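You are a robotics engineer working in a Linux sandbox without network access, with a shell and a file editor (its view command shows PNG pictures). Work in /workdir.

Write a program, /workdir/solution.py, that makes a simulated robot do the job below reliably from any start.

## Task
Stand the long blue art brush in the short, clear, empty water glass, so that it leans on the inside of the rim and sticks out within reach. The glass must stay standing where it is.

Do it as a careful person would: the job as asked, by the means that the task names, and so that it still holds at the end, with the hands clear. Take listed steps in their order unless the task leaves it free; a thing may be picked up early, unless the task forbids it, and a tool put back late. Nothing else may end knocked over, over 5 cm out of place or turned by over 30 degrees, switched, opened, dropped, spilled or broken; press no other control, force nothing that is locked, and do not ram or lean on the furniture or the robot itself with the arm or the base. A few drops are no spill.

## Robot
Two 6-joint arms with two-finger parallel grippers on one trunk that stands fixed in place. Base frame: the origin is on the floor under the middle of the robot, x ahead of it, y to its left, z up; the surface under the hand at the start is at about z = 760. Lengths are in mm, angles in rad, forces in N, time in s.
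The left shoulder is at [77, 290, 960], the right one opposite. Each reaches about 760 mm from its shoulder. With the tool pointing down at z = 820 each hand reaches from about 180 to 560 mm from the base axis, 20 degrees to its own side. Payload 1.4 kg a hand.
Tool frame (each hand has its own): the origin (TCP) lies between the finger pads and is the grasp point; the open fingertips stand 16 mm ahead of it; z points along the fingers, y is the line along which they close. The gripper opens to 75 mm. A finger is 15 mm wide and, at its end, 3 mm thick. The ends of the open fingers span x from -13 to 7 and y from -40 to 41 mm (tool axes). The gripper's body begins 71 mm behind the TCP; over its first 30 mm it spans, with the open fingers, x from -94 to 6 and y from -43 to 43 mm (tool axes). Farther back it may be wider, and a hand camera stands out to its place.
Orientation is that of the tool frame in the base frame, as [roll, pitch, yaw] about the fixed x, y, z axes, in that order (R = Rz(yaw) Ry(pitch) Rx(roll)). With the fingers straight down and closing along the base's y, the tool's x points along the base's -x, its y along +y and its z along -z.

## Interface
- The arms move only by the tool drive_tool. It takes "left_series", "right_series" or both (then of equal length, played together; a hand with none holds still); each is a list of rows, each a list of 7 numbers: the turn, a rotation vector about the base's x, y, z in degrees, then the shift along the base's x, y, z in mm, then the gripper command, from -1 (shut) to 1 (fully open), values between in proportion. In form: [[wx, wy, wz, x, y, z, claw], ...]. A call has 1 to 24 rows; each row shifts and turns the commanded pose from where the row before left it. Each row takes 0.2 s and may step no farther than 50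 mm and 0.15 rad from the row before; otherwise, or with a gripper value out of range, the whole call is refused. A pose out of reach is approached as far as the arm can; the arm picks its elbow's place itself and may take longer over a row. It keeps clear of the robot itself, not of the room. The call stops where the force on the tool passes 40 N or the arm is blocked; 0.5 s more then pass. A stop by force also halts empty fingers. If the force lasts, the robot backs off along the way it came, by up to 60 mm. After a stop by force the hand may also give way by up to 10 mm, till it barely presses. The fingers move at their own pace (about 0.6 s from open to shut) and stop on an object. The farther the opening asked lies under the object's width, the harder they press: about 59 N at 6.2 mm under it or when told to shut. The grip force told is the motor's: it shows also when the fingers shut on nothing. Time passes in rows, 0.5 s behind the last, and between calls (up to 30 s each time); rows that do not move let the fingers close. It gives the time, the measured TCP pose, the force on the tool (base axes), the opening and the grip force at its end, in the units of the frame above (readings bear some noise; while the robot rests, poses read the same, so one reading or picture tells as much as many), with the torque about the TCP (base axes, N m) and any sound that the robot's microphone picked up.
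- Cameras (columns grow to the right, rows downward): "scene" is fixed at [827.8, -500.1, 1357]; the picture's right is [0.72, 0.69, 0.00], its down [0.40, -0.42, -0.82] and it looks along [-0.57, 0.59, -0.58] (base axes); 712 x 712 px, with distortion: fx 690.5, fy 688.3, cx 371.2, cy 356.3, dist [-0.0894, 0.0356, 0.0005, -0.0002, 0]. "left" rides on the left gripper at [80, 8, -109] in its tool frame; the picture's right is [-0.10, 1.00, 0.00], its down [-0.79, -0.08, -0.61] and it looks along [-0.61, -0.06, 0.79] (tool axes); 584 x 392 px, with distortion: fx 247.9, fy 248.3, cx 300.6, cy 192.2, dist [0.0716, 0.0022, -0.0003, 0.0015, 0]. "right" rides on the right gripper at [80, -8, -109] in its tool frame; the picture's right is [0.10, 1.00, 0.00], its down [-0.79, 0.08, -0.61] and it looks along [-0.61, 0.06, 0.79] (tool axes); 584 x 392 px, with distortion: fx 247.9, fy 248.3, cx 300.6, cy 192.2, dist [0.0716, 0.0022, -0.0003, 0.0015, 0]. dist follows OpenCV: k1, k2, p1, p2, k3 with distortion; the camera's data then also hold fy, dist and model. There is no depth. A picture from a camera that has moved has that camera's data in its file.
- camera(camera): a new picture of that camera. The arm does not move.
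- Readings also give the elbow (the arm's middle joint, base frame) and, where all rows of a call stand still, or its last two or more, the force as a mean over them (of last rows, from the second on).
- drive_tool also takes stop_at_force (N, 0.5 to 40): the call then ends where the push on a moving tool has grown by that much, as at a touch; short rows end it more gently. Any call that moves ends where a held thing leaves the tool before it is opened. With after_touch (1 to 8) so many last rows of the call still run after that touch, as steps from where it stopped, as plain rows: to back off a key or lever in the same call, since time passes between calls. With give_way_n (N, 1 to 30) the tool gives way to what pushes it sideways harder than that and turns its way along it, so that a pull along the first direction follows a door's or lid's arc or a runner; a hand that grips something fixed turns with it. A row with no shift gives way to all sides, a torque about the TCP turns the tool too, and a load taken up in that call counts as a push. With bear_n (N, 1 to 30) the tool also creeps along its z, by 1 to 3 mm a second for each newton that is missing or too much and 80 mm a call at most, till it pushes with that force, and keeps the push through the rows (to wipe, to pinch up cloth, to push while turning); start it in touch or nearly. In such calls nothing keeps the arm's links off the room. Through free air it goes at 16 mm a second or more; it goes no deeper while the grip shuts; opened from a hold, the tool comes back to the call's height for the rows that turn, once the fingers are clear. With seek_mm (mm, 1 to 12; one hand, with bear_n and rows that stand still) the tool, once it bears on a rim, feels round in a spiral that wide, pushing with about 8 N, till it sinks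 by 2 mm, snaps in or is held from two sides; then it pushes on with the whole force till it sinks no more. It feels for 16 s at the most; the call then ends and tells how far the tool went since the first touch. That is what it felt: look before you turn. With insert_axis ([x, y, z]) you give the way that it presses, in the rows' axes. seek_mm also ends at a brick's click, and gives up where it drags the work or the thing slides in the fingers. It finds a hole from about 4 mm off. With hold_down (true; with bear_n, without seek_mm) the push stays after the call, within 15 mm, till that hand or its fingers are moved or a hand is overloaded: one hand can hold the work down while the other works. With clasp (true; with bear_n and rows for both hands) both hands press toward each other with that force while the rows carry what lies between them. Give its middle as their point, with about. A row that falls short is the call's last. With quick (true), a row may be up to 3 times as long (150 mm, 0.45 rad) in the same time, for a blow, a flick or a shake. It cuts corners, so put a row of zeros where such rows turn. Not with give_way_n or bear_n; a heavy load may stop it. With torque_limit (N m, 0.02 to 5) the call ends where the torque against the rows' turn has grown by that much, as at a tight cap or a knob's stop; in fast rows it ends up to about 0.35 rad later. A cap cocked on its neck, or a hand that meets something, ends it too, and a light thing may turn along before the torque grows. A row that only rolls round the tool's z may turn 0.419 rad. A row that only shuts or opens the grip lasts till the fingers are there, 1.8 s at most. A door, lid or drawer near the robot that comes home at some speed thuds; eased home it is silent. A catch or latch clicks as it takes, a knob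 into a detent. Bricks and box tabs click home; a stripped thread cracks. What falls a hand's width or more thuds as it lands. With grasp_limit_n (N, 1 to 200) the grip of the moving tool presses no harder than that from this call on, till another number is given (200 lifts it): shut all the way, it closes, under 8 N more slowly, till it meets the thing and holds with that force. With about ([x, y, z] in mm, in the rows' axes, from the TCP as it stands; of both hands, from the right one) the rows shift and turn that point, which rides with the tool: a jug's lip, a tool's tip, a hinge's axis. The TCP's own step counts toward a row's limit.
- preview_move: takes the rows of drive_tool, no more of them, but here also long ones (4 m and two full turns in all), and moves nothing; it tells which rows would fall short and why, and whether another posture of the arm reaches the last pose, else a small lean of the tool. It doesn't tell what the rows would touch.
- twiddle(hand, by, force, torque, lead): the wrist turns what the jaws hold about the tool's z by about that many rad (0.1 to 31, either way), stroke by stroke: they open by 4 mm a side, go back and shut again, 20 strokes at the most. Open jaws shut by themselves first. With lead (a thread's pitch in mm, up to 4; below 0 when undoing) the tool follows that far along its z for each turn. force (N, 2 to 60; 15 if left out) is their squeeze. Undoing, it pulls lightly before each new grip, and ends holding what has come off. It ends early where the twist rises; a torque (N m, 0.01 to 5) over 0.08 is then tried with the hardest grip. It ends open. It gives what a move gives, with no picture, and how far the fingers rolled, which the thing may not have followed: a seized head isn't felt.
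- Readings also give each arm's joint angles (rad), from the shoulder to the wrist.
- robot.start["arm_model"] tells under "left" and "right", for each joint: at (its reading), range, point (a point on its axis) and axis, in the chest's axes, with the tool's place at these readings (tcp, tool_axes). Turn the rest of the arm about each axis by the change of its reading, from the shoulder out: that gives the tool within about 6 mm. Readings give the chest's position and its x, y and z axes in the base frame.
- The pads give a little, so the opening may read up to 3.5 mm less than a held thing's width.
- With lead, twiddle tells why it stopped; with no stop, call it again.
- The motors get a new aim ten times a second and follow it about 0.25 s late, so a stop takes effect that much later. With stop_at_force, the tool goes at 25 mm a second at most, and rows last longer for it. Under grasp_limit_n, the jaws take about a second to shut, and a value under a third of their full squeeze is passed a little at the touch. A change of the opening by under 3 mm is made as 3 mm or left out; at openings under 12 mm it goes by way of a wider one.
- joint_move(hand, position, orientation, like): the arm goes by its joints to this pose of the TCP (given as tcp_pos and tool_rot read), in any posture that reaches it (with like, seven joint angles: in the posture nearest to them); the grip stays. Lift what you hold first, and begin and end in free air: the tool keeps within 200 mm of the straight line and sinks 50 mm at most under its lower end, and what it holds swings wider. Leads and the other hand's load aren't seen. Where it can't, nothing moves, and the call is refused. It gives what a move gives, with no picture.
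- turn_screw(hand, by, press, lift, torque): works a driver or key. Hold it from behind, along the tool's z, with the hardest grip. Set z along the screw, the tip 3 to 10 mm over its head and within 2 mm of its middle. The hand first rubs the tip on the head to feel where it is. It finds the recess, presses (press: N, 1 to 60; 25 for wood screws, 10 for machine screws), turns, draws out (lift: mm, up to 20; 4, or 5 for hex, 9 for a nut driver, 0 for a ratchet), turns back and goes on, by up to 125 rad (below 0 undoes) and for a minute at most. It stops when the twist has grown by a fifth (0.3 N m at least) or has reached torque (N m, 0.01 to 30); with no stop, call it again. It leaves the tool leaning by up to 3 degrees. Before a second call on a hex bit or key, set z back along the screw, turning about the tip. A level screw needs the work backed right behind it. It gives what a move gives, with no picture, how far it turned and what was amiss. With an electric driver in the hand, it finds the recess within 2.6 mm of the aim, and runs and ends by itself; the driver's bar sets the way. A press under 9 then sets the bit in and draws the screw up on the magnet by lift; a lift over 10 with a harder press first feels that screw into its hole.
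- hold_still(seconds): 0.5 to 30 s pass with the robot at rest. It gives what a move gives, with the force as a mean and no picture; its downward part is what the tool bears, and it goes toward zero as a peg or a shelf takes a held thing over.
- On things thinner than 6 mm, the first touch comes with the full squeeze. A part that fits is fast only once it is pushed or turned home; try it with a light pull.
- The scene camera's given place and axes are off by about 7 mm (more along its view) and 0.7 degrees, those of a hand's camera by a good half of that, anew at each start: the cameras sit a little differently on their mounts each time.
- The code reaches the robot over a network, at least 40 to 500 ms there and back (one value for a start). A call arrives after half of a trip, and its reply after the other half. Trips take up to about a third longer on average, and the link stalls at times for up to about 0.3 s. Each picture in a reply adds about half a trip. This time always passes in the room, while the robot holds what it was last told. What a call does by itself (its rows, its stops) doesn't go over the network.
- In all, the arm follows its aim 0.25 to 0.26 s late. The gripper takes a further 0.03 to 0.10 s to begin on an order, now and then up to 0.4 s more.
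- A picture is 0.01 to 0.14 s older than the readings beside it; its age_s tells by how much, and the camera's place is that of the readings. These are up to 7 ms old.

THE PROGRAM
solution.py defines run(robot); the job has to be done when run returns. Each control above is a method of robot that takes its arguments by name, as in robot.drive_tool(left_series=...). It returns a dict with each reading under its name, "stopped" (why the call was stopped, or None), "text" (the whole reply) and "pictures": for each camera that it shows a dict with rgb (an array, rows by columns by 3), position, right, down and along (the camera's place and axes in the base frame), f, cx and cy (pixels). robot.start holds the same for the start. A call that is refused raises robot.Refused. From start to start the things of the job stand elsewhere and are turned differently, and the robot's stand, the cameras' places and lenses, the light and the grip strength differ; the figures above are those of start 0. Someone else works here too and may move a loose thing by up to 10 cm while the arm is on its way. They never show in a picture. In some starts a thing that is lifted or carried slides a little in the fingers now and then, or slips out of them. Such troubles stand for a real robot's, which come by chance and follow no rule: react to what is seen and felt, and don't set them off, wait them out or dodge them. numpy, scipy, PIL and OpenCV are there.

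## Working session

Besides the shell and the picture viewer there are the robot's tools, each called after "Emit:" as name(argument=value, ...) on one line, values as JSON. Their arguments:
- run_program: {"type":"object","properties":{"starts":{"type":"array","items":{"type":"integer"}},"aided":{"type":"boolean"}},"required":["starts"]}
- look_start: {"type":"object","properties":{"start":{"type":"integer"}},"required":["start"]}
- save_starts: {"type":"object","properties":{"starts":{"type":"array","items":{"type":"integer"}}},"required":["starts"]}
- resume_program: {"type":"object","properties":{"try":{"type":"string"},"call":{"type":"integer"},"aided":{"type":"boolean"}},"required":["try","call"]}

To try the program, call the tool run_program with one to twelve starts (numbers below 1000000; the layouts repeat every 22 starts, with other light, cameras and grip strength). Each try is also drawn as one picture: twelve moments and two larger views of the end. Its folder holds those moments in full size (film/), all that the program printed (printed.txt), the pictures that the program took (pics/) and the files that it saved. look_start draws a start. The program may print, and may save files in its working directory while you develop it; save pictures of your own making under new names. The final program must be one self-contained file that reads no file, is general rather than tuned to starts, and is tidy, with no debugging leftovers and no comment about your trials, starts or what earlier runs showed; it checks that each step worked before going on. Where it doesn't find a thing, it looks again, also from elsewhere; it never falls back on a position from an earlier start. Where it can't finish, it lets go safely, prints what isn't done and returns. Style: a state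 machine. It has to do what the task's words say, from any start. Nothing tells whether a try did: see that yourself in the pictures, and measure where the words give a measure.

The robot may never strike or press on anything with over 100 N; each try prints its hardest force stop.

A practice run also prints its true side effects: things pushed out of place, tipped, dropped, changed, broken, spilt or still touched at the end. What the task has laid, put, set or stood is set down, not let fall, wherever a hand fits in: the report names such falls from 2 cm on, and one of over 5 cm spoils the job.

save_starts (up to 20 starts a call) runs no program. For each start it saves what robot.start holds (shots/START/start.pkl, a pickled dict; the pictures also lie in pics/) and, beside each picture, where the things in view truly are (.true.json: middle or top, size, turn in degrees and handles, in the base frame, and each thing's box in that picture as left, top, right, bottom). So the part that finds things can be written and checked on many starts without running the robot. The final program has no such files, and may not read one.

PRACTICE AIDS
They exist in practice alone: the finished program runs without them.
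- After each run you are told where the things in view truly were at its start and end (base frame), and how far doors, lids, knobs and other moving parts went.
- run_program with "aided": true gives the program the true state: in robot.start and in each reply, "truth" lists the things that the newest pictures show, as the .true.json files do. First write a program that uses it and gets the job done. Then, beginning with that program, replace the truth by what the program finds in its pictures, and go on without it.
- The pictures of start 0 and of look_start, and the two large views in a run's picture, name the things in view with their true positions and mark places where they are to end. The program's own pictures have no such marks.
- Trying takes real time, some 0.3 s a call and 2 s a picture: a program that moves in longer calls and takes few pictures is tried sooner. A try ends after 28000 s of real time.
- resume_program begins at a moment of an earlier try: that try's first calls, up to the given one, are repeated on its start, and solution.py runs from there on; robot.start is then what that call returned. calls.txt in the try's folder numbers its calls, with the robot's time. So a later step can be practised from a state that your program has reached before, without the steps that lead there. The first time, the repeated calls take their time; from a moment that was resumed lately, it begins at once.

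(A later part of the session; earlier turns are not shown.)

View /workdir/runs/018_start9/film.png

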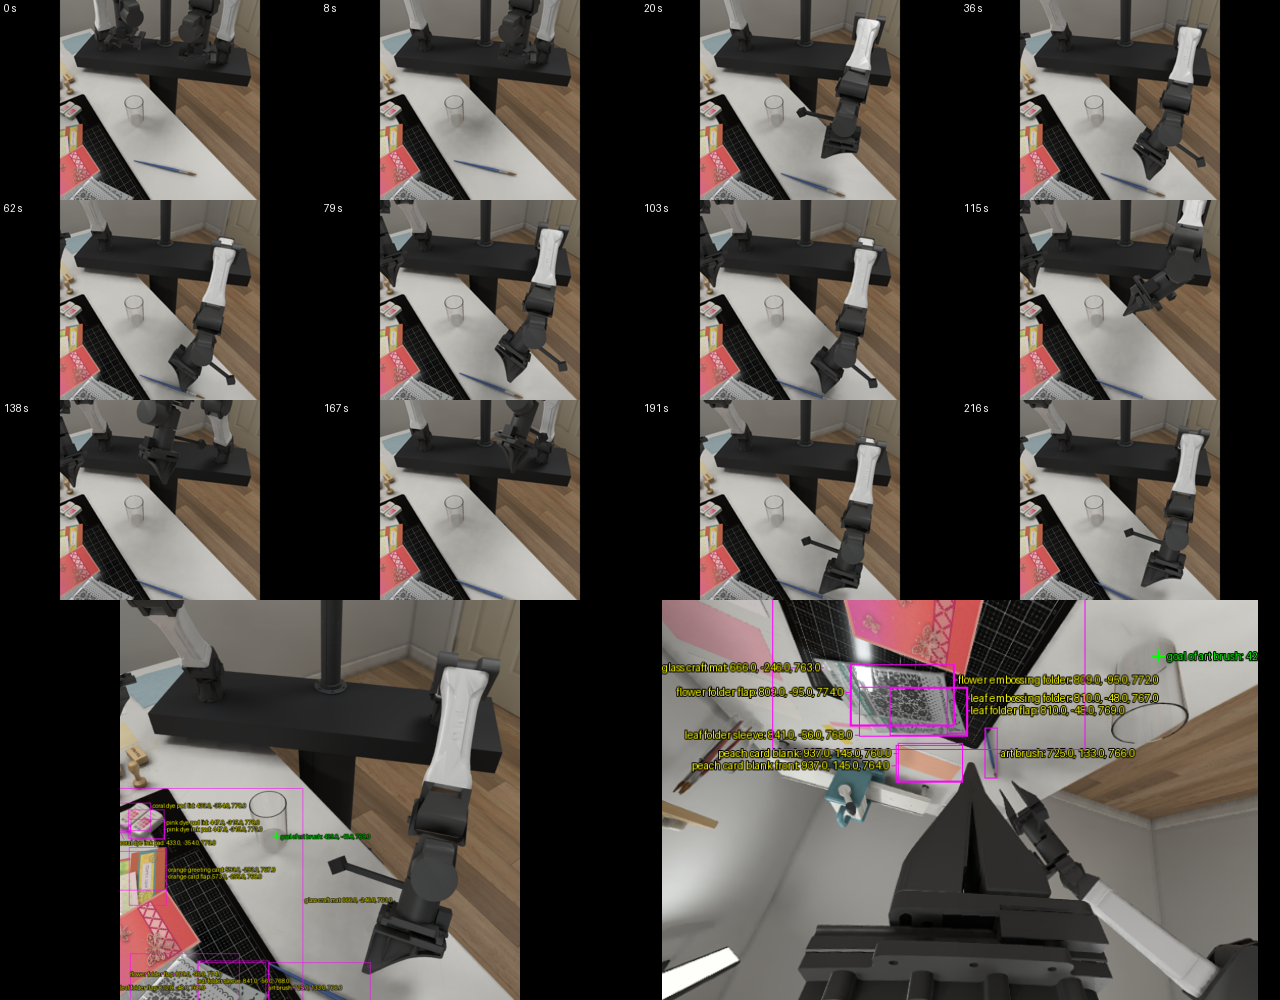

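```bash
cd /workdir; ls; wc -l src/*.py; cat dev/build.sh; cat src/a_head.py src/c_arm.py
```

```text
dev
dev_list.py
pics
runs
shots
solution.py
src
start0
   90 src/a_head.py
  343 src/b_vision.py
  165 src/c_arm.py
  266 src/d_plan.py
  117 src/e_rig.py
  555 src/f_job.py
   67 src/z_debug.py
   34 src/z_fault.py
   31 src/z_fault2.py
   27 src/z_pinch.py
 1695 total
#!/bin/bash
cd /workdir
cat src/a_head.py src/b_vision.py src/c_arm.py src/d_plan.py src/e_rig.py src/f_job.py > solution.py
[ "$1" = dbg ] && cat src/z_debug.py >> solution.py
python3 -c "import ast;ast.parse(open('solution.py').read())"; wc -l solution.py
"""Stand the blue art brush in the water glass, leaning on the inside of the rim.

One hand pinches the brush off the table and sets it into the glass. The other
hand lends its camera, so that two views measure the brush against the rim.
Lengths are in mm and angles in rad, in the base frame unless a name says otherwise.
"""
from collections import Counter, namedtuple
from contextlib import suppress
from functools import lru_cache
from itertools import chain, combinations, product

import cv2
import numpy as np
from scipy.optimize import least_squares
from scipy.spatial.transform import Rotation, Slerp

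UP = np.array([0.0, 0.0, 1.0])
TABLE_Z = 760.0
WORK_AREA = ((170.0, 800.0), (-400.0, 420.0))

BRUSH_LENGTH = 225.0
HANDLE_LENGTH = 166.0
HANDLE_ENDS = (0.0, HANDLE_LENGTH)
FERRULE_LENGTH = 31.0
BRUSH_RADIUS = 4.5
LYING_Z = TABLE_Z + BRUSH_RADIUS

RIM_Z = TABLE_Z + 110.0
RIM_RADIUS = 34.7
GLASS_RADIUS = 36.0
GLASS_FLOOR_Z = TABLE_Z + 9.0
GLASS_FLOOR_RADIUS = 28.0

Pose = namedtuple("Pose", "p R")
Brush = namedtuple("Brush", "butt axis")
Brush.__doc__ = "The free end of the handle, and the direction from there to the bristles."


# ---------------------------------------------------------------- geometry

def norm(v):
    return np.linalg.norm(v, axis=-1)


def unit(v):
    return v / np.maximum(norm(v), 1e-9)[..., None]


def limited(v, most):
    return v * min(1.0, most / max(norm(v), 1e-9))


def turn(rotvec):
    return Rotation.from_rotvec(rotvec).as_matrix()


def rotvec_between(R0, R1):
    return Rotation.from_matrix(R1 @ np.swapaxes(R0, -1, -2)).as_rotvec()


def angle_between(a, b):
    return np.arccos(np.clip(np.sum(unit(a) * unit(b), -1), -1.0, 1.0))


def heading(azimuth):
    return np.stack([np.cos(azimuth), np.sin(azimuth), np.zeros_like(azimuth)], -1)


def grid(*axes):
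    return np.array(list(product(*axes)), float).T


def along(brush, s):
    """The points of the brush that lie s from the free end of its handle."""
    return brush.butt + np.multiply.outer(s, brush.axis)


def ring(centre, count=48, radius=RIM_RADIUS):
    return centre[..., None, :] + radius * heading(np.arange(count) * 2 * np.pi / count)


def sight_gap(eye, points, spheres):
    """How far the sight lines from eye to points (..., n, 3) clear the spheres (..., m, 4)."""
    line = points - eye[..., None, :]
    centres = spheres[..., :3] - eye[..., None, :]
    length = norm(line)[..., None]
    ahead = (line / length) @ np.swapaxes(centres, -1, -2)
    nearest = np.clip(ahead, 0.0, length)
    square = np.sum(centres ** 2, -1)[..., None, :] - 2 * ahead * nearest + nearest ** 2
    return (np.sqrt(np.maximum(square, 0.0)) - spheres[..., None, :, 3]).min(-1)


# --------------------------------------------------------------------- arm

FULL_OPENING = 75.0
POST_FRONT = 50.0
PLATE_FRONT, PLATE_TOP = 195.0, 900.0


@lru_cache
def hand_spheres(opening):
    """Spheres (x, y, z, radius) in the tool frame that cover the fingers, the gripper and the camera."""
    fingers = []
    for z, radius, back in ((12, 4, -7), (4, 4.5, -14), (-6, 6, -22), (-18, 8, -34), (-32, 10.5, -50), (-48, 13, -82)):
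        for x in np.linspace(6 - radius, back, 2 + int((6 - radius - back) / (1.5 * radius))):
            fingers += [(x, side * (opening / 2 + radius - 0.5), z, radius) for side in (-1, 1)]
    body = [(x, y, -82, 22) for x in (-14, -44, -76) for y in (-34, 0, 34)]
    wrist = [(-44, 0, -110, 34), (-44, 0, -140, 34), (-44, 0, -170, 36)]
    camera = [(15, 0, -124, 10), (35, 0, -122, 10), (55, 0, -121, 10), (88, 0, -119, 22)]
    return np.array(fingers + body + wrist + camera, float)


HAND_SPHERES = len(hand_spheres(0.0))
FINGER_SPHERES = HAND_SPHERES - 16
GRIPPER_SPHERES = FINGER_SPHERES + 9


class Arm:
    """Kinematics of one arm: a turret, three parallel joints, then wrist yaw and roll."""

    TURRET_TO_SHOULDER = 20.0
    UPPER_ARM = 264.0
    FOREARM = np.hypot(245.0, 60.0)
    FOREARM_KINK = np.arctan2(60.0, 245.0)
    WRIST_LINK = 74.0
    WRIST_IN_TOOL = np.array([-44.0, 0.0, -166.3])

    def __init__(self, side, start):
        model = start["arm_model"][side]
        self.side = side
        self.sign = 1.0 if side == "left" else -1.0
        self.turret = np.array(start["chest position"]) + (*model["point"][0][:2], 0.0)
        self.low, self.high = np.delete(np.array(model["range"]), 2, 0).T

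    def joints(self, pose):
        """The joint angles for poses (..., ), and by how much the arm could still stretch there."""
        wrist = pose.p + pose.R @ self.WRIST_IN_TOOL - self.turret
        x, z = pose.R[..., 0], pose.R[..., 2]
        azimuth = np.arctan2(wrist[..., 1], wrist[..., 0])
        outward, sideways = heading(azimuth), heading(azimuth + np.pi / 2)
        pitch = np.pi / 2 - np.arctan2(np.sum(z * outward, -1), -z[..., 2])
        yaw = np.arcsin(np.clip(np.sum(z * sideways, -1), -1.0, 1.0))
        under = -outward * np.sin(pitch)[..., None] - UP * np.cos(pitch)[..., None]
        roll = np.arctan2(np.sum(x * np.cross(z, under), -1), np.sum(x * under, -1))
        out = norm(wrist[..., :2]) - self.TURRET_TO_SHOULDER - self.WRIST_LINK * np.cos(pitch)
        rise = wrist[..., 2] + self.WRIST_LINK * np.sin(pitch)
        a, b, c = self.UPPER_ARM, self.FOREARM, np.hypot(out, rise)
        shoulder = np.pi / 2 - np.arctan2(rise, out) - np.arccos(np.clip((a * a + c * c - b * b) / (2 * a * c), -1, 1))
        elbow = np.pi + self.FOREARM_KINK - np.arccos(np.clip((a * a + b * b - c * c) / (2 * a * b), -1, 1))
        q = [-self.sign * azimuth, shoulder, elbow, pitch - shoulder - elbow + np.pi / 2,
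             np.pi / 2 + self.sign * yaw, -self.sign * roll]
        return np.stack(q, -1), a + b - c

    def links(self, q):
        """Shoulder, elbow, wrist pitch and wrist yaw points, the wrist yaw axis and the tool's pose."""
        azimuth = -self.sign * q[..., 0]
        outward, sideways = heading(azimuth), heading(azimuth + np.pi / 2)

        def sloping(dip):
            return outward * np.cos(dip)[..., None] - UP * np.sin(dip)[..., None]

        forearm_dip = q[..., 1] + q[..., 2] - np.pi / 2
        pitch = forearm_dip + q[..., 3]
        shoulder = self.turret + self.TURRET_TO_SHOULDER * outward
        elbow = shoulder + self.UPPER_ARM * sloping(q[..., 1] - np.pi / 2)
        knuckle = elbow + self.FOREARM * sloping(forearm_dip - self.FOREARM_KINK)
        wrist = knuckle + self.WRIST_LINK * sloping(pitch)
        yaw, roll = (self.sign * (q[..., 4] - np.pi / 2))[..., None], (-self.sign * q[..., 5])[..., None]
        z = sloping(pitch) * np.cos(yaw) + sideways * np.sin(yaw)
        under = sloping(pitch + np.pi / 2)
        x = under * np.cos(roll) + np.cross(z, under) * np.sin(roll)
        R = np.stack([x, np.cross(z, x), z], -1)
        return shoulder, elbow, knuckle, wrist, -under, Pose(wrist - R @ self.WRIST_IN_TOOL, R)

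    def pose(self, q):
        return self.links(q)[-1]

    def slack(self, pose):
        """Room left to the nearest limit, in rad; 100 mm of stretch count as 1 rad."""
        q, stretch = self.joints(pose)
        return np.minimum(np.minimum(q - self.low, self.high - q).min(-1), stretch / 100.0)

    def drawn_in(self, pose, spare):
        """The poses, drawn in toward the shoulder where the arm would have less than spare left to stretch."""
        inward = unit((self.turret - pose.p - pose.R @ self.WRIST_IN_TOOL) * (1, 1, 0))
        return shifted(pose, inward * np.clip(spare - self.joints(pose)[1], 0.0, 25.0)[..., None])

    def spheres(self, pose, opening):
        """Spheres that cover the hand, then the arm, at these poses."""
        shoulder, elbow, knuckle, wrist, yaw_axis, _ = self.links(self.joints(pose)[0])
        parts = [(wrist + 45 * yaw_axis, 36), (wrist + 75 * yaw_axis, 36), (knuckle + 35 * yaw_axis, 36)]
        parts += [(knuckle + share * (elbow - knuckle), 44) for share in np.linspace(0, 1, 6)]
        parts += [(elbow + share * (shoulder - elbow), 44) for share in (0.25, 0.5, 0.75, 1.0)]
        links = np.stack([np.insert(centre, 3, radius, -1) for centre, radius in parts], -2)
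        return np.concatenate([carried(pose, hand_spheres(opening)), links], -2)


def glass_gap(spheres, glass):
    """How far the spheres (..., n, 4) stay from the glass, taken as a solid cylinder."""
    beside = norm(spheres[..., :2] - glass[:2]) - GLASS_RADIUS
    above = spheres[..., 2] - RIM_Z
    outside = np.hypot(np.maximum(beside, 0), np.maximum(above, 0)) + np.minimum(np.maximum(beside, above), 0)
    return (outside - spheres[..., 3]).min(-1)


def table_gap(spheres):
    return (spheres[..., 2] - spheres[..., 3]).min(-1) - TABLE_Z


def trunk_gap(spheres):
    """How far the spheres stay from the plate that bears the arms, and ahead of the post on it."""
    x, _, z, radius = np.moveaxis(spheres, -1, 0)
    return (np.minimum(np.maximum(x - PLATE_FRONT, z - PLATE_TOP), x - POST_FRONT) - radius).min(-1)


def spheres_gap(spheres, others):
    a, b = spheres[..., :3], others[:, :3]
    square = np.sum(a * a, -1)[..., None] - 2 * a @ b.T + np.sum(b * b, -1)
    return (np.sqrt(np.maximum(square, 0.0)) - spheres[..., None, 3] - others[:, 3]).min((-1, -2))


def carried(pose, spheres):
    """Spheres given in the tool frame, at these poses."""
    centres = pose.p[..., None, :] + spheres[:, :3] @ np.swapaxes(pose.R, -1, -2)
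    return np.concatenate([centres, np.broadcast_to(spheres[:, 3:], (*centres.shape[:-1], 1))], -1)


def brush_spheres(brush, count=12, radius=BRUSH_RADIUS):
    return np.c_[along(brush, np.linspace(0.0, BRUSH_LENGTH, count)), np.full(count, radius)]


def standing_zone(glass):
    """Spheres that cover a brush standing in the glass, to whichever side it leans."""
    return np.c_[ring(glass + 70.0 * UP, 6, 50.0), np.full(6, 50.0)]


def shifted(pose, shift):
    return Pose(pose.p + shift, pose.R)


def pick(poses, index):
    return Pose(poses.p[index], poses.R[index])


def to_tool(pose, brush):
    return Brush((brush.butt - pose.p) @ pose.R, brush.axis @ pose.R)


def to_base(pose, held):
    return Brush(pose.p + pose.R @ held.butt, pose.R @ held.axis)


def shortfall(value, wanted):
    """0 where the value is as wanted or more, rising to 1 where it is 0."""
    return np.maximum(1 - value / wanted, 0.0) ** 2
```

```bash
cd /workdir; cat src/d_plan.py src/e_rig.py
```

```text
# ---------------------------------------------------------------- planning

PINCH_OPENING = 34.0
RELEASE_OPENING = 60.0
FINGERTIPS = np.array([0.0, 0.0, 11.5])
HOVER_HEIGHT = 60.0
GLASS_DEPTH = RIM_Z - GLASS_FLOOR_Z
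APPROACH_DEPTH = -62.0
LEAN = np.radians(13.0)
SWINGS = np.radians((0.0, 18.0, 36.0, 54.0, 72.0, 90.0))
OVERLOOKS = ((270.0, 330.0), (290.0, 150.0), (370.0, 260.0))

Grasp = namedtuple("Grasp", "bristles_down reach camera_down pitch roll")
Grasp.__doc__ = """Which end goes into the glass, how far from that end the fingers pinch, whether the hand's
camera is on the side of that end, and how the hand tilts along the brush (pitch) and about it (roll)."""


def lower_end(brush, grasp):
    """The end that goes into the glass, and the direction from there up the brush."""
    if grasp.bristles_down:
        return brush.butt + BRUSH_LENGTH * brush.axis, -brush.axis
    return brush.butt, brush.axis


def pinch_place(grasp):
    """How far from the free end of the handle the fingers pinch."""
    return BRUSH_LENGTH - grasp.reach if grasp.bristles_down else grasp.reach


def grasp_pose(brush, grasp):
    """The tool's pose for this grasp; its roll may be an array."""
    tip, up = lower_end(brush, grasp)
    x = unit((-up if grasp.camera_down else up) * (1, 1, 0))
    rolled = turn(np.multiply.outer(grasp.roll, x)) @ np.stack([x, np.cross(-UP, x), -UP], 1)
    return Pose(tip + grasp.reach * up - rolled @ FINGERTIPS, rolled @ turn((0.0, -grasp.pitch, 0.0)))


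def straddle_pose(brush, grasp, height):
    """The pose with the open fingers that far above the table, which a rolled hand meets early with one of them."""
    pose = grasp_pose(brush, grasp)
    return shifted(pose, height * UP - (PINCH_OPENING / 2 + 3.0) * abs(np.tan(grasp.roll)) * pose.R[:, 2])


def hover_pose(arm, pose):
    """Above the pose and back along the fingers, where the hand's camera has the brush in view."""
    return arm.drawn_in(shifted(pose, HOVER_HEIGHT * (0.45 * UP - 0.7 * pose.R[..., 2])), 14.0)


def swung(held, grasp, angle):
    """The held brush after its lower end has swung that far about the pinch, away from the hand."""
    axis = turn((0.0, -angle if grasp.camera_down else angle, 0.0)) @ held.axis
    return Brush(along(held, pinch_place(grasp)) - pinch_place(grasp) * axis, axis)


def seated(held, grasp):
    """The held brush, moved to pass through the fingertips."""
    return Brush(FINGERTIPS - pinch_place(grasp) * held.axis, held.axis)


def swing_spheres(held, grasp):
    """Spheres in the tool frame over all the places that the brush takes if its weight swings it in the fingers."""
    return np.concatenate([brush_spheres(swung(held, grasp, angle), 5, 8.0) for angle in SWINGS])


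def tip_offset(up, depth):
    """From the glass's axis to the tip, so that the part of the brush in the glass has most room all round."""
    slope = up * (1, 1, 0) / up[..., 2:]
    return -slope * np.clip(depth, 0.0, GLASS_DEPTH) * 0.47


def insertion_pose(R, held, grasp, glass, depth):
    """The tool's pose, turned as R, with the held brush's tip that far below the rim."""
    tip, up = lower_end(held, grasp)
    return Pose(glass + tip_offset(R @ up, depth) - depth * UP - R @ tip, R)


def standing_turns(held, grasp, step):
    """Orientations of the tool that stand the held brush up, and how much each is disliked.

    A lean toward one finger is liked: the opening finger then lowers the brush
    onto the rim. A slant between the fingers is not, since the brush may swing out of it.
    """
    up = lower_end(held, grasp)[1]
    side = unit(np.array([0.0, 1.0, 0.0]) - up * up[1])
    azimuth, lean, slant = grid(np.arange(0, 2 * np.pi, step), np.radians((-19, -13, -7, 0, 7, 13, 19)),
                                np.radians((-12, -6, 0, 6, 12)))
    level = heading(azimuth)
    ahead = np.cross(UP, level)
    frames = np.stack([np.broadcast_to(UP, level.shape), level, ahead], 2)
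    R = turn(lean[:, None] * ahead + slant[:, None] * level) @ frames @ np.stack([up, side, np.cross(up, side)])
    return R, 0.5 * ((np.abs(lean) - LEAN) / 0.15) ** 2 + 0.5 * (slant / 0.11) ** 2


def sight_points(R, held, grasp, glass):
    """The poses over the glass and in it, each with the points of brush and rim that the cameras need to see."""
    tip, up = lower_end(held, grasp)
    stretch = tip + np.outer((60.0, 80.0, 100.0) if grasp.bristles_down else (0.0, 40.0, 80.0), up)
    sights = []
    for depth in (APPROACH_DEPTH / 2, GLASS_DEPTH):
        pose = insertion_pose(R, held, grasp, glass, depth)
        points = pose.p[..., None, :] + stretch @ np.swapaxes(R, -1, -2)
        sights.append((pose, np.concatenate([points, np.broadcast_to(ring(glass, 6), (*R.shape[:-2], 6, 3))], -2)))
    return sights


def insertion_costs(arm, R, held, grasp, glass, eyes):
    """The cost of inserting with each of these orientations; infinite where that can't be done."""
    approach, final = (insertion_pose(R, held, grasp, glass, depth) for depth in (APPROACH_DEPTH, GLASS_DEPTH))
    slack = np.minimum.reduce([arm.slack(pose) for pose in (approach, final, shifted(final, -30.0 * R[..., 2]))])
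    costs = np.full(len(R), np.inf)
    able = np.flatnonzero(slack > 0.05)
    spheres = arm.spheres(pick(final, able), RELEASE_OPENING)
    room, height, behind = glass_gap(spheres, glass), table_gap(spheres), trunk_gap(spheres[:, :HAND_SPHERES])
    cost = 4 * shortfall(slack[able], 0.3) + 8 * shortfall(room, 32.0) + 4 * shortfall(height, 85.0)
    cost += 2 * shortfall(behind, 80.0)
    for pose, points in sight_points(R[able], held, grasp, glass):
        for eye in eyes:
            cost += 1.5 * np.mean(sight_gap(eye, points, arm.spheres(pose, 9.0)) < 10.0, -1)
    costs[able] = np.where((room > 10.0) & (height > 32.0) & (behind > 20.0), cost, np.inf)
    return costs


def plan_insertion(arm, held, grasp, glass, eyes, near=None):
    """The best orientation to insert with, and its cost; near is an orientation to keep close to."""
    R, dislike = standing_turns(held, grasp, np.radians(10.0 if near is None else 5.0))
    if near is not None:
        dislike += 3 * norm(rotvec_between(near, R))
    costs = insertion_costs(arm, R, held, grasp, glass, eyes) + dislike
    return R[costs.argmin()], costs.min()


def route(arm, start, goal, glass, obstacles, load=np.zeros((1, 4))):
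    """Poses from start to goal, bowed in the joints so as to keep clear of everything; None if that fails.

    obstacles are spheres in the room, load are spheres in the tool frame.
    While the glass is unknown (None), the path keeps above the height of its rim.
    """
    wanted = np.array([90.0, 30.0, 100.0, 70.0, 60.0, 45.0])
    needed = np.array([35.0, 0.0, 45.0, 20.0, 15.0, 6.0])
    weights = np.array([1.0, 0.3, 1.0, 1.0, 0.5, 1.0]) / 40.0
    first, last = arm.joints(start)[0], arm.joints(goal)[0]
    share, waves = np.linspace(0.0, 1.0, 33)[:, None], np.arange(1, 5)

    def joints(bows):
        return first + share * (last - first) + np.sin(np.pi * share * waves) @ bows.reshape(-1, 6)

    def gaps(bows):
        q = joints(bows)
        path = arm.pose(q)
        own, cargo = arm.spheres(path, PINCH_OPENING), carried(path, load)
        both = np.concatenate([cargo, own], 1)
        return np.stack([table_gap(own), table_gap(cargo),
                         table_gap(both) + TABLE_Z - RIM_Z if glass is None else glass_gap(both, glass),
                         spheres_gap(both, obstacles), trunk_gap(both[:, :len(load) + HAND_SPHERES]),
                         300.0 * np.minimum(q - arm.low, arm.high - q).min(1)], 1)

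    def errors(bows):
        return np.r_[(np.maximum(wanted - gaps(bows), 0.0) * weights).ravel(), 4.0 * bows * np.repeat(waves, 6)]

    for shoulder_lift in (0.0, 0.3, 0.6):
        bows = np.zeros(6 * len(waves))
        bows[1] = -shoulder_lift
        bows += least_squares(lambda change: errors(bows + change), 0.0 * bows, ftol=0.005, max_nfev=20).x
        found = gaps(bows)
        if np.all(found.min(0) > np.minimum(found[[0, -1]].min(0), needed) - 4.0):
            return arm.pose(joints(bows))
    return None


def grasp_options(arm, brush, glass):
    """For each way to pinch, the roll that costs least, as (cost, grasp)."""
    rolls = np.radians(np.arange(-36.0, 36.1, 2.0))
    for bristles_down, camera_down, reach, pitch in product(
            (False, True), (False, True), (146.0, 156.0, 166.0, 184.0), np.radians((-15, 0, 10, 20, 30, 40))):
        grasp = Grasp(bristles_down, reach, camera_down, pitch, rolls)
        pose = grasp_pose(brush, grasp)
        hover = hover_pose(arm, pose)
        slack = np.minimum(arm.slack(pose), arm.slack(hover))
        if slack.max() < 0.06:
            continue
        spheres = arm.spheres(pose, PINCH_OPENING)
        room = np.minimum(glass_gap(spheres, glass), glass_gap(arm.spheres(hover, PINCH_OPENING), glass))
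        height = np.minimum(table_gap(spheres[:, FINGER_SPHERES:]), trunk_gap(spheres[:, :HAND_SPHERES]))
        cost = (4 * shortfall(slack, 0.22) + 4 * shortfall(arm.joints(pose)[1], 55.0) + 8 * shortfall(room, 60.0)
                + 3 * shortfall(height, 45.0) + (rolls / 0.2) ** 2 + ((pitch - 0.15) / 0.45) ** 2
                + ((reach - 156.0) / 20.0) ** 2 + 2.5 * bristles_down)
        cost[(slack < 0.06) | (room < 18.0) | (height < 15.0)] = np.inf
        if np.isfinite(cost.min()):
            yield cost.min(), grasp._replace(roll=rolls[cost.argmin()])


def plan_job(arms, brush, glass, eye, tried):
    """The arm, grasp and orientation at the glass that serve the pick and the insertion best, or None.

    tried counts how often each arm has already used each way to pinch.
    """
    options = sorted(((cost + 0.7 * tried[arm, grasp[:4]], arm, grasp) for arm in arms
                      for cost, grasp in grasp_options(arm, brush, glass)), key=lambda option: option[0])
    plans, best = [], np.inf
    for cost, arm, grasp in options:
        if cost > best + 0.5:
            break
        R, insertion_cost = plan_insertion(arm, to_tool(grasp_pose(brush, grasp), brush), grasp, glass, [eye])
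        if np.isfinite(insertion_cost):
            plans.append((cost + insertion_cost, arm, grasp, R))
            best = min(best, cost + insertion_cost)
    for _, arm, grasp, R in sorted(plans, key=lambda plan: plan[0])[:8]:
        pose = grasp_pose(brush, grasp)
        held = to_tool(pose, brush)
        other_shoulder = np.r_[arm.turret * (1, -1, 1), 60.0][None]
        if route(arm, hover_pose(arm, pose), insertion_pose(R, held, grasp, glass, APPROACH_DEPTH), glass,
                 other_shoulder, swing_spheres(held, grasp)):
            return arm, grasp, R
    return None


def backdrop_darkness(scene, eyes, glass):
    """How dark the table is (0 to 1) where it lies behind the rim for each of these eyes, going by the scene view."""
    lines = ring(glass, 12) - eyes[:, None]
    behind = eyes[:, None] + lines * (TABLE_Z - eyes[:, None, 2:]) / lines[..., 2:]
    darkness = np.percentile(scene.grey, 85) - scene.sample(scene.grey, scene.project(behind))
    return np.where(scene.shows(behind), np.clip(darkness - 0.3, 0.0, 1.0), 0.3).mean(-1)


def plan_lookouts(arm, mount, glass, obstacles, sights, scene):
    """Poses from which this arm's camera sees the insertion past its own fingers, best first.

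    mount is the camera's pose in the tool frame, obstacles are spheres to keep
    clear of, and sights are pairs of spheres and the points to be seen past them.
    """
    azimuth, elevation, distance, aside = grid(
        np.radians(np.arange(0.0, 360.0, 12.0)), np.radians((28, 38, 48, 58)), (240.0, 280.0, 330.0, 390.0, 460.0),
        np.radians((-34.0, -26.0, 26.0, 34.0)))
    back = heading(azimuth) * np.cos(elevation)[:, None] + UP * np.sin(elevation)[:, None]
    eye = glass + distance[:, None] * back
    level = heading(azimuth - np.pi / 2)
    in_camera = unit(np.stack([np.tan(aside), np.full_like(aside, -0.3), np.ones_like(aside)], 1))
    right = unit(np.cross((0.0, 1.0, 0.0), in_camera))
    R = (np.stack([-back, level, np.cross(-back, level)], 2)
         @ np.stack([in_camera, right, np.cross(in_camera, right)], 1) @ mount.R.T)
    poses = Pose(eye - R @ mount.p, R)
    slack = arm.slack(poses)
    able = np.flatnonzero(slack > 0.1)
    if not able.size:
        return []
    poses, eye = pick(poses, able), eye[able]
    spheres = arm.spheres(poses, 0.0)
    room, behind = spheres_gap(spheres, obstacles), trunk_gap(spheres[:, :HAND_SPHERES])
    crossing = np.sin(angle_between((eye - glass) * (1, 1, 0), (scene.origin - glass) * (1, 1, 0)))
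    cost = (2 * shortfall(slack[able], 0.3) + 6 * shortfall(room, 90.0) + 2 * shortfall(behind, 85.0)
            + 2 * (1 - crossing) ** 2 + distance[able] / 150.0 + ((elevation[able] - 0.66) / 0.3) ** 2
            + 2.5 * backdrop_darkness(scene, eye, glass))
    for hiding, points in sights:
        cost += 3 * np.mean(sight_gap(eye, points, hiding) < 10.0, -1)
        cost += 3 * np.mean(sight_gap(scene.origin, points, spheres) < 25.0, -1)
    cost[(room < 35.0) | (table_gap(spheres) < 140.0) | (behind < 25.0)] = np.inf
    return [pick(poses, index) for index in np.argsort(cost) if np.isfinite(cost[index])]


def overlook_pose(arm, x, y):
    """Fingers down, high over the table on this arm's side, with the camera turned to the table's middle."""
    p = np.array([x, arm.sign * y, TABLE_Z + 250.0])
    behind = unit((p - (650.0, 0.0, 0.0)) * (1, 1, 0))
    return Pose(p, np.stack([behind, np.cross(-UP, behind), -UP], 1))


# ------------------------------------------------------------------- robot

class Halted(Exception):
    """A move was stopped or refused, or ended far from its aim."""


class Rig:
    """The robot with its latest readings, and the pose and opening last asked of each hand."""

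    def __init__(self, robot):
        self.robot = robot
        self.reading = dict(robot.start)
        self.arms = [Arm(side, robot.start) for side in ("left", "right")]
        self.aim = {arm: self.pose(arm) for arm in self.arms}
        self.opening = {arm: self.width(arm) for arm in self.arms}

    def pose(self, arm):
        return Pose(np.array(self.reading[arm.side + "_tcp_pos"], float),
                    Rotation.from_euler("xyz", self.reading[arm.side + "_tool_rot"]).as_matrix())

    def width(self, arm):
        return float(self.reading[arm.side + "_gripper_width"])

    def spheres(self, arm):
        return arm.spheres(self.pose(arm), self.width(arm))

    def other(self, arm):
        return self.arms[1 - self.arms.index(arm)]

    def mount(self, arm):
        """The pose of the hand's camera in the tool frame."""
        start = self.robot.start
        picture = start["pictures"][arm.side]
        R = Rotation.from_euler("xyz", start[arm.side + "_tool_rot"]).as_matrix()
        axes = np.stack([picture["right"], picture["down"], picture["along"]], 1)
        return Pose((np.array(picture["position"]) - start[arm.side + "_tcp_pos"]) @ R, R.T @ axes)

    def look(self, arm=None):
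        """A new view from this arm's camera, or else from the scene camera."""
        name = arm.side if arm else "scene"
        picture = self.robot.camera(camera=name)["pictures"][name]
        parts = [self.spheres(each) for each in self.arms]
        if arm is None:
            return View(picture, np.concatenate(parts))
        parts[self.arms.index(arm)] = self.spheres(arm)[:GRIPPER_SPHERES]
        pose = self.pose(arm)
        return View(picture, np.concatenate(parts), pose.p + pose.R @ arm.WRIST_IN_TOOL)

    def halt(self, arm, reason):
        self.aim[arm] = self.pose(arm)
        raise Halted(reason)

    def drive(self, arm, rows):
        """Play the rows. Where they aren't played in full, the robot goes on from the pose that it got to."""
        cut_short = False
        for first in range(0, len(rows), 24):
            try:
                self.reading.update(self.robot.drive_tool(**{arm.side + "_series": rows[first:first + 24]}))
            except self.robot.Refused as refusal:
                self.halt(arm, refusal)
            if self.reading["stopped"]:
                self.halt(arm, self.reading["stopped"])
            cut_short |= "out of reach" in self.reading["text"]
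        if cut_short:
            self.aim[arm] = self.pose(arm)

    def follow(self, arm, path, pace=25.0, opening=None):
        """Go along the path; a hand that is held back on it stops pushing."""
        if opening is not None:
            self.opening[arm] = opening
        self.play(arm, path, pace)
        if norm(self.pose(arm).p - self.aim[arm].p) > 45.0:
            self.play(arm, self.pose(arm), pace)
            raise Halted("the hand fell short of its aim")

    def play(self, arm, path, pace):
        """Move the aim through the poses of the path at about pace mm a row, easing in and out."""
        p = np.vstack([self.aim[arm].p, arm.drawn_in(path, 5.0).p])
        R = np.concatenate([[self.aim[arm].R], path.R.reshape(-1, 3, 3)])
        effort = np.maximum(norm(np.diff(p, axis=0)), 280.0 * norm(rotvec_between(R[:-1], R[1:]))) / pace + 1e-6
        effort = np.r_[0.0, np.cumsum(effort)]
        speed = np.r_[0.5, np.ones(int(effort[-1])), 0.5]
        marks = np.r_[0.0, np.cumsum(speed)] * effort[-1] / speed.sum()
        p = np.stack([np.interp(marks, effort, column) for column in p.T], 1)
        R = Slerp(effort, Rotation.from_matrix(R))(np.minimum(marks, effort[-1])).as_matrix()
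        claw = np.full(len(speed), 2 * self.opening[arm] / FULL_OPENING - 1)
        self.aim[arm] = Pose(p[-1], R[-1])
        self.drive(arm, np.c_[np.degrees(rotvec_between(R[:-1], R[1:])), np.diff(p, axis=0), claw].tolist())

    def nudge(self, arm, target, pace=12.0):
        """Move the aim by what the read pose lacks to the target, which makes up for the joints' friction."""
        now, aim = self.pose(arm), self.aim[arm]
        lead, twist = limited(aim.p - now.p, 16.0), limited(rotvec_between(now.R, aim.R), 0.1)
        self.follow(arm, Pose(target.p + lead, target.R @ turn(twist @ now.R)), pace)

    def settle(self, arm, target, pace=12.0, tolerance=2.0):
        for _ in range(3):
            self.nudge(arm, target, pace)
            if norm(self.pose(arm).p - target.p) < tolerance:
                break

    def trail(self, arm):
        """How far the hand stays above its aim, by friction or because something bears it."""
        return self.pose(arm).p[2] - self.aim[arm].p[2]

    def ease(self, arm, trail):
        """Stop pushing down: raise the aim till the hand stays no more than trail above it."""
        if self.trail(arm) > trail + 2.0:
            self.follow(arm, shifted(self.aim[arm], (self.trail(arm) - trail) * UP))

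    def grip(self, arm, opening, rows=1):
        """Open or shut the fingers to this width, over so many rows, and let them get there."""
        widths = np.r_[np.linspace(self.width(arm), opening, rows + 1)[1:], opening, opening]
        self.opening[arm] = opening
        self.drive(arm, [[0.0] * 6 + [float(np.clip(2 * width / FULL_OPENING - 1, -1, 1))] for width in widths])
```

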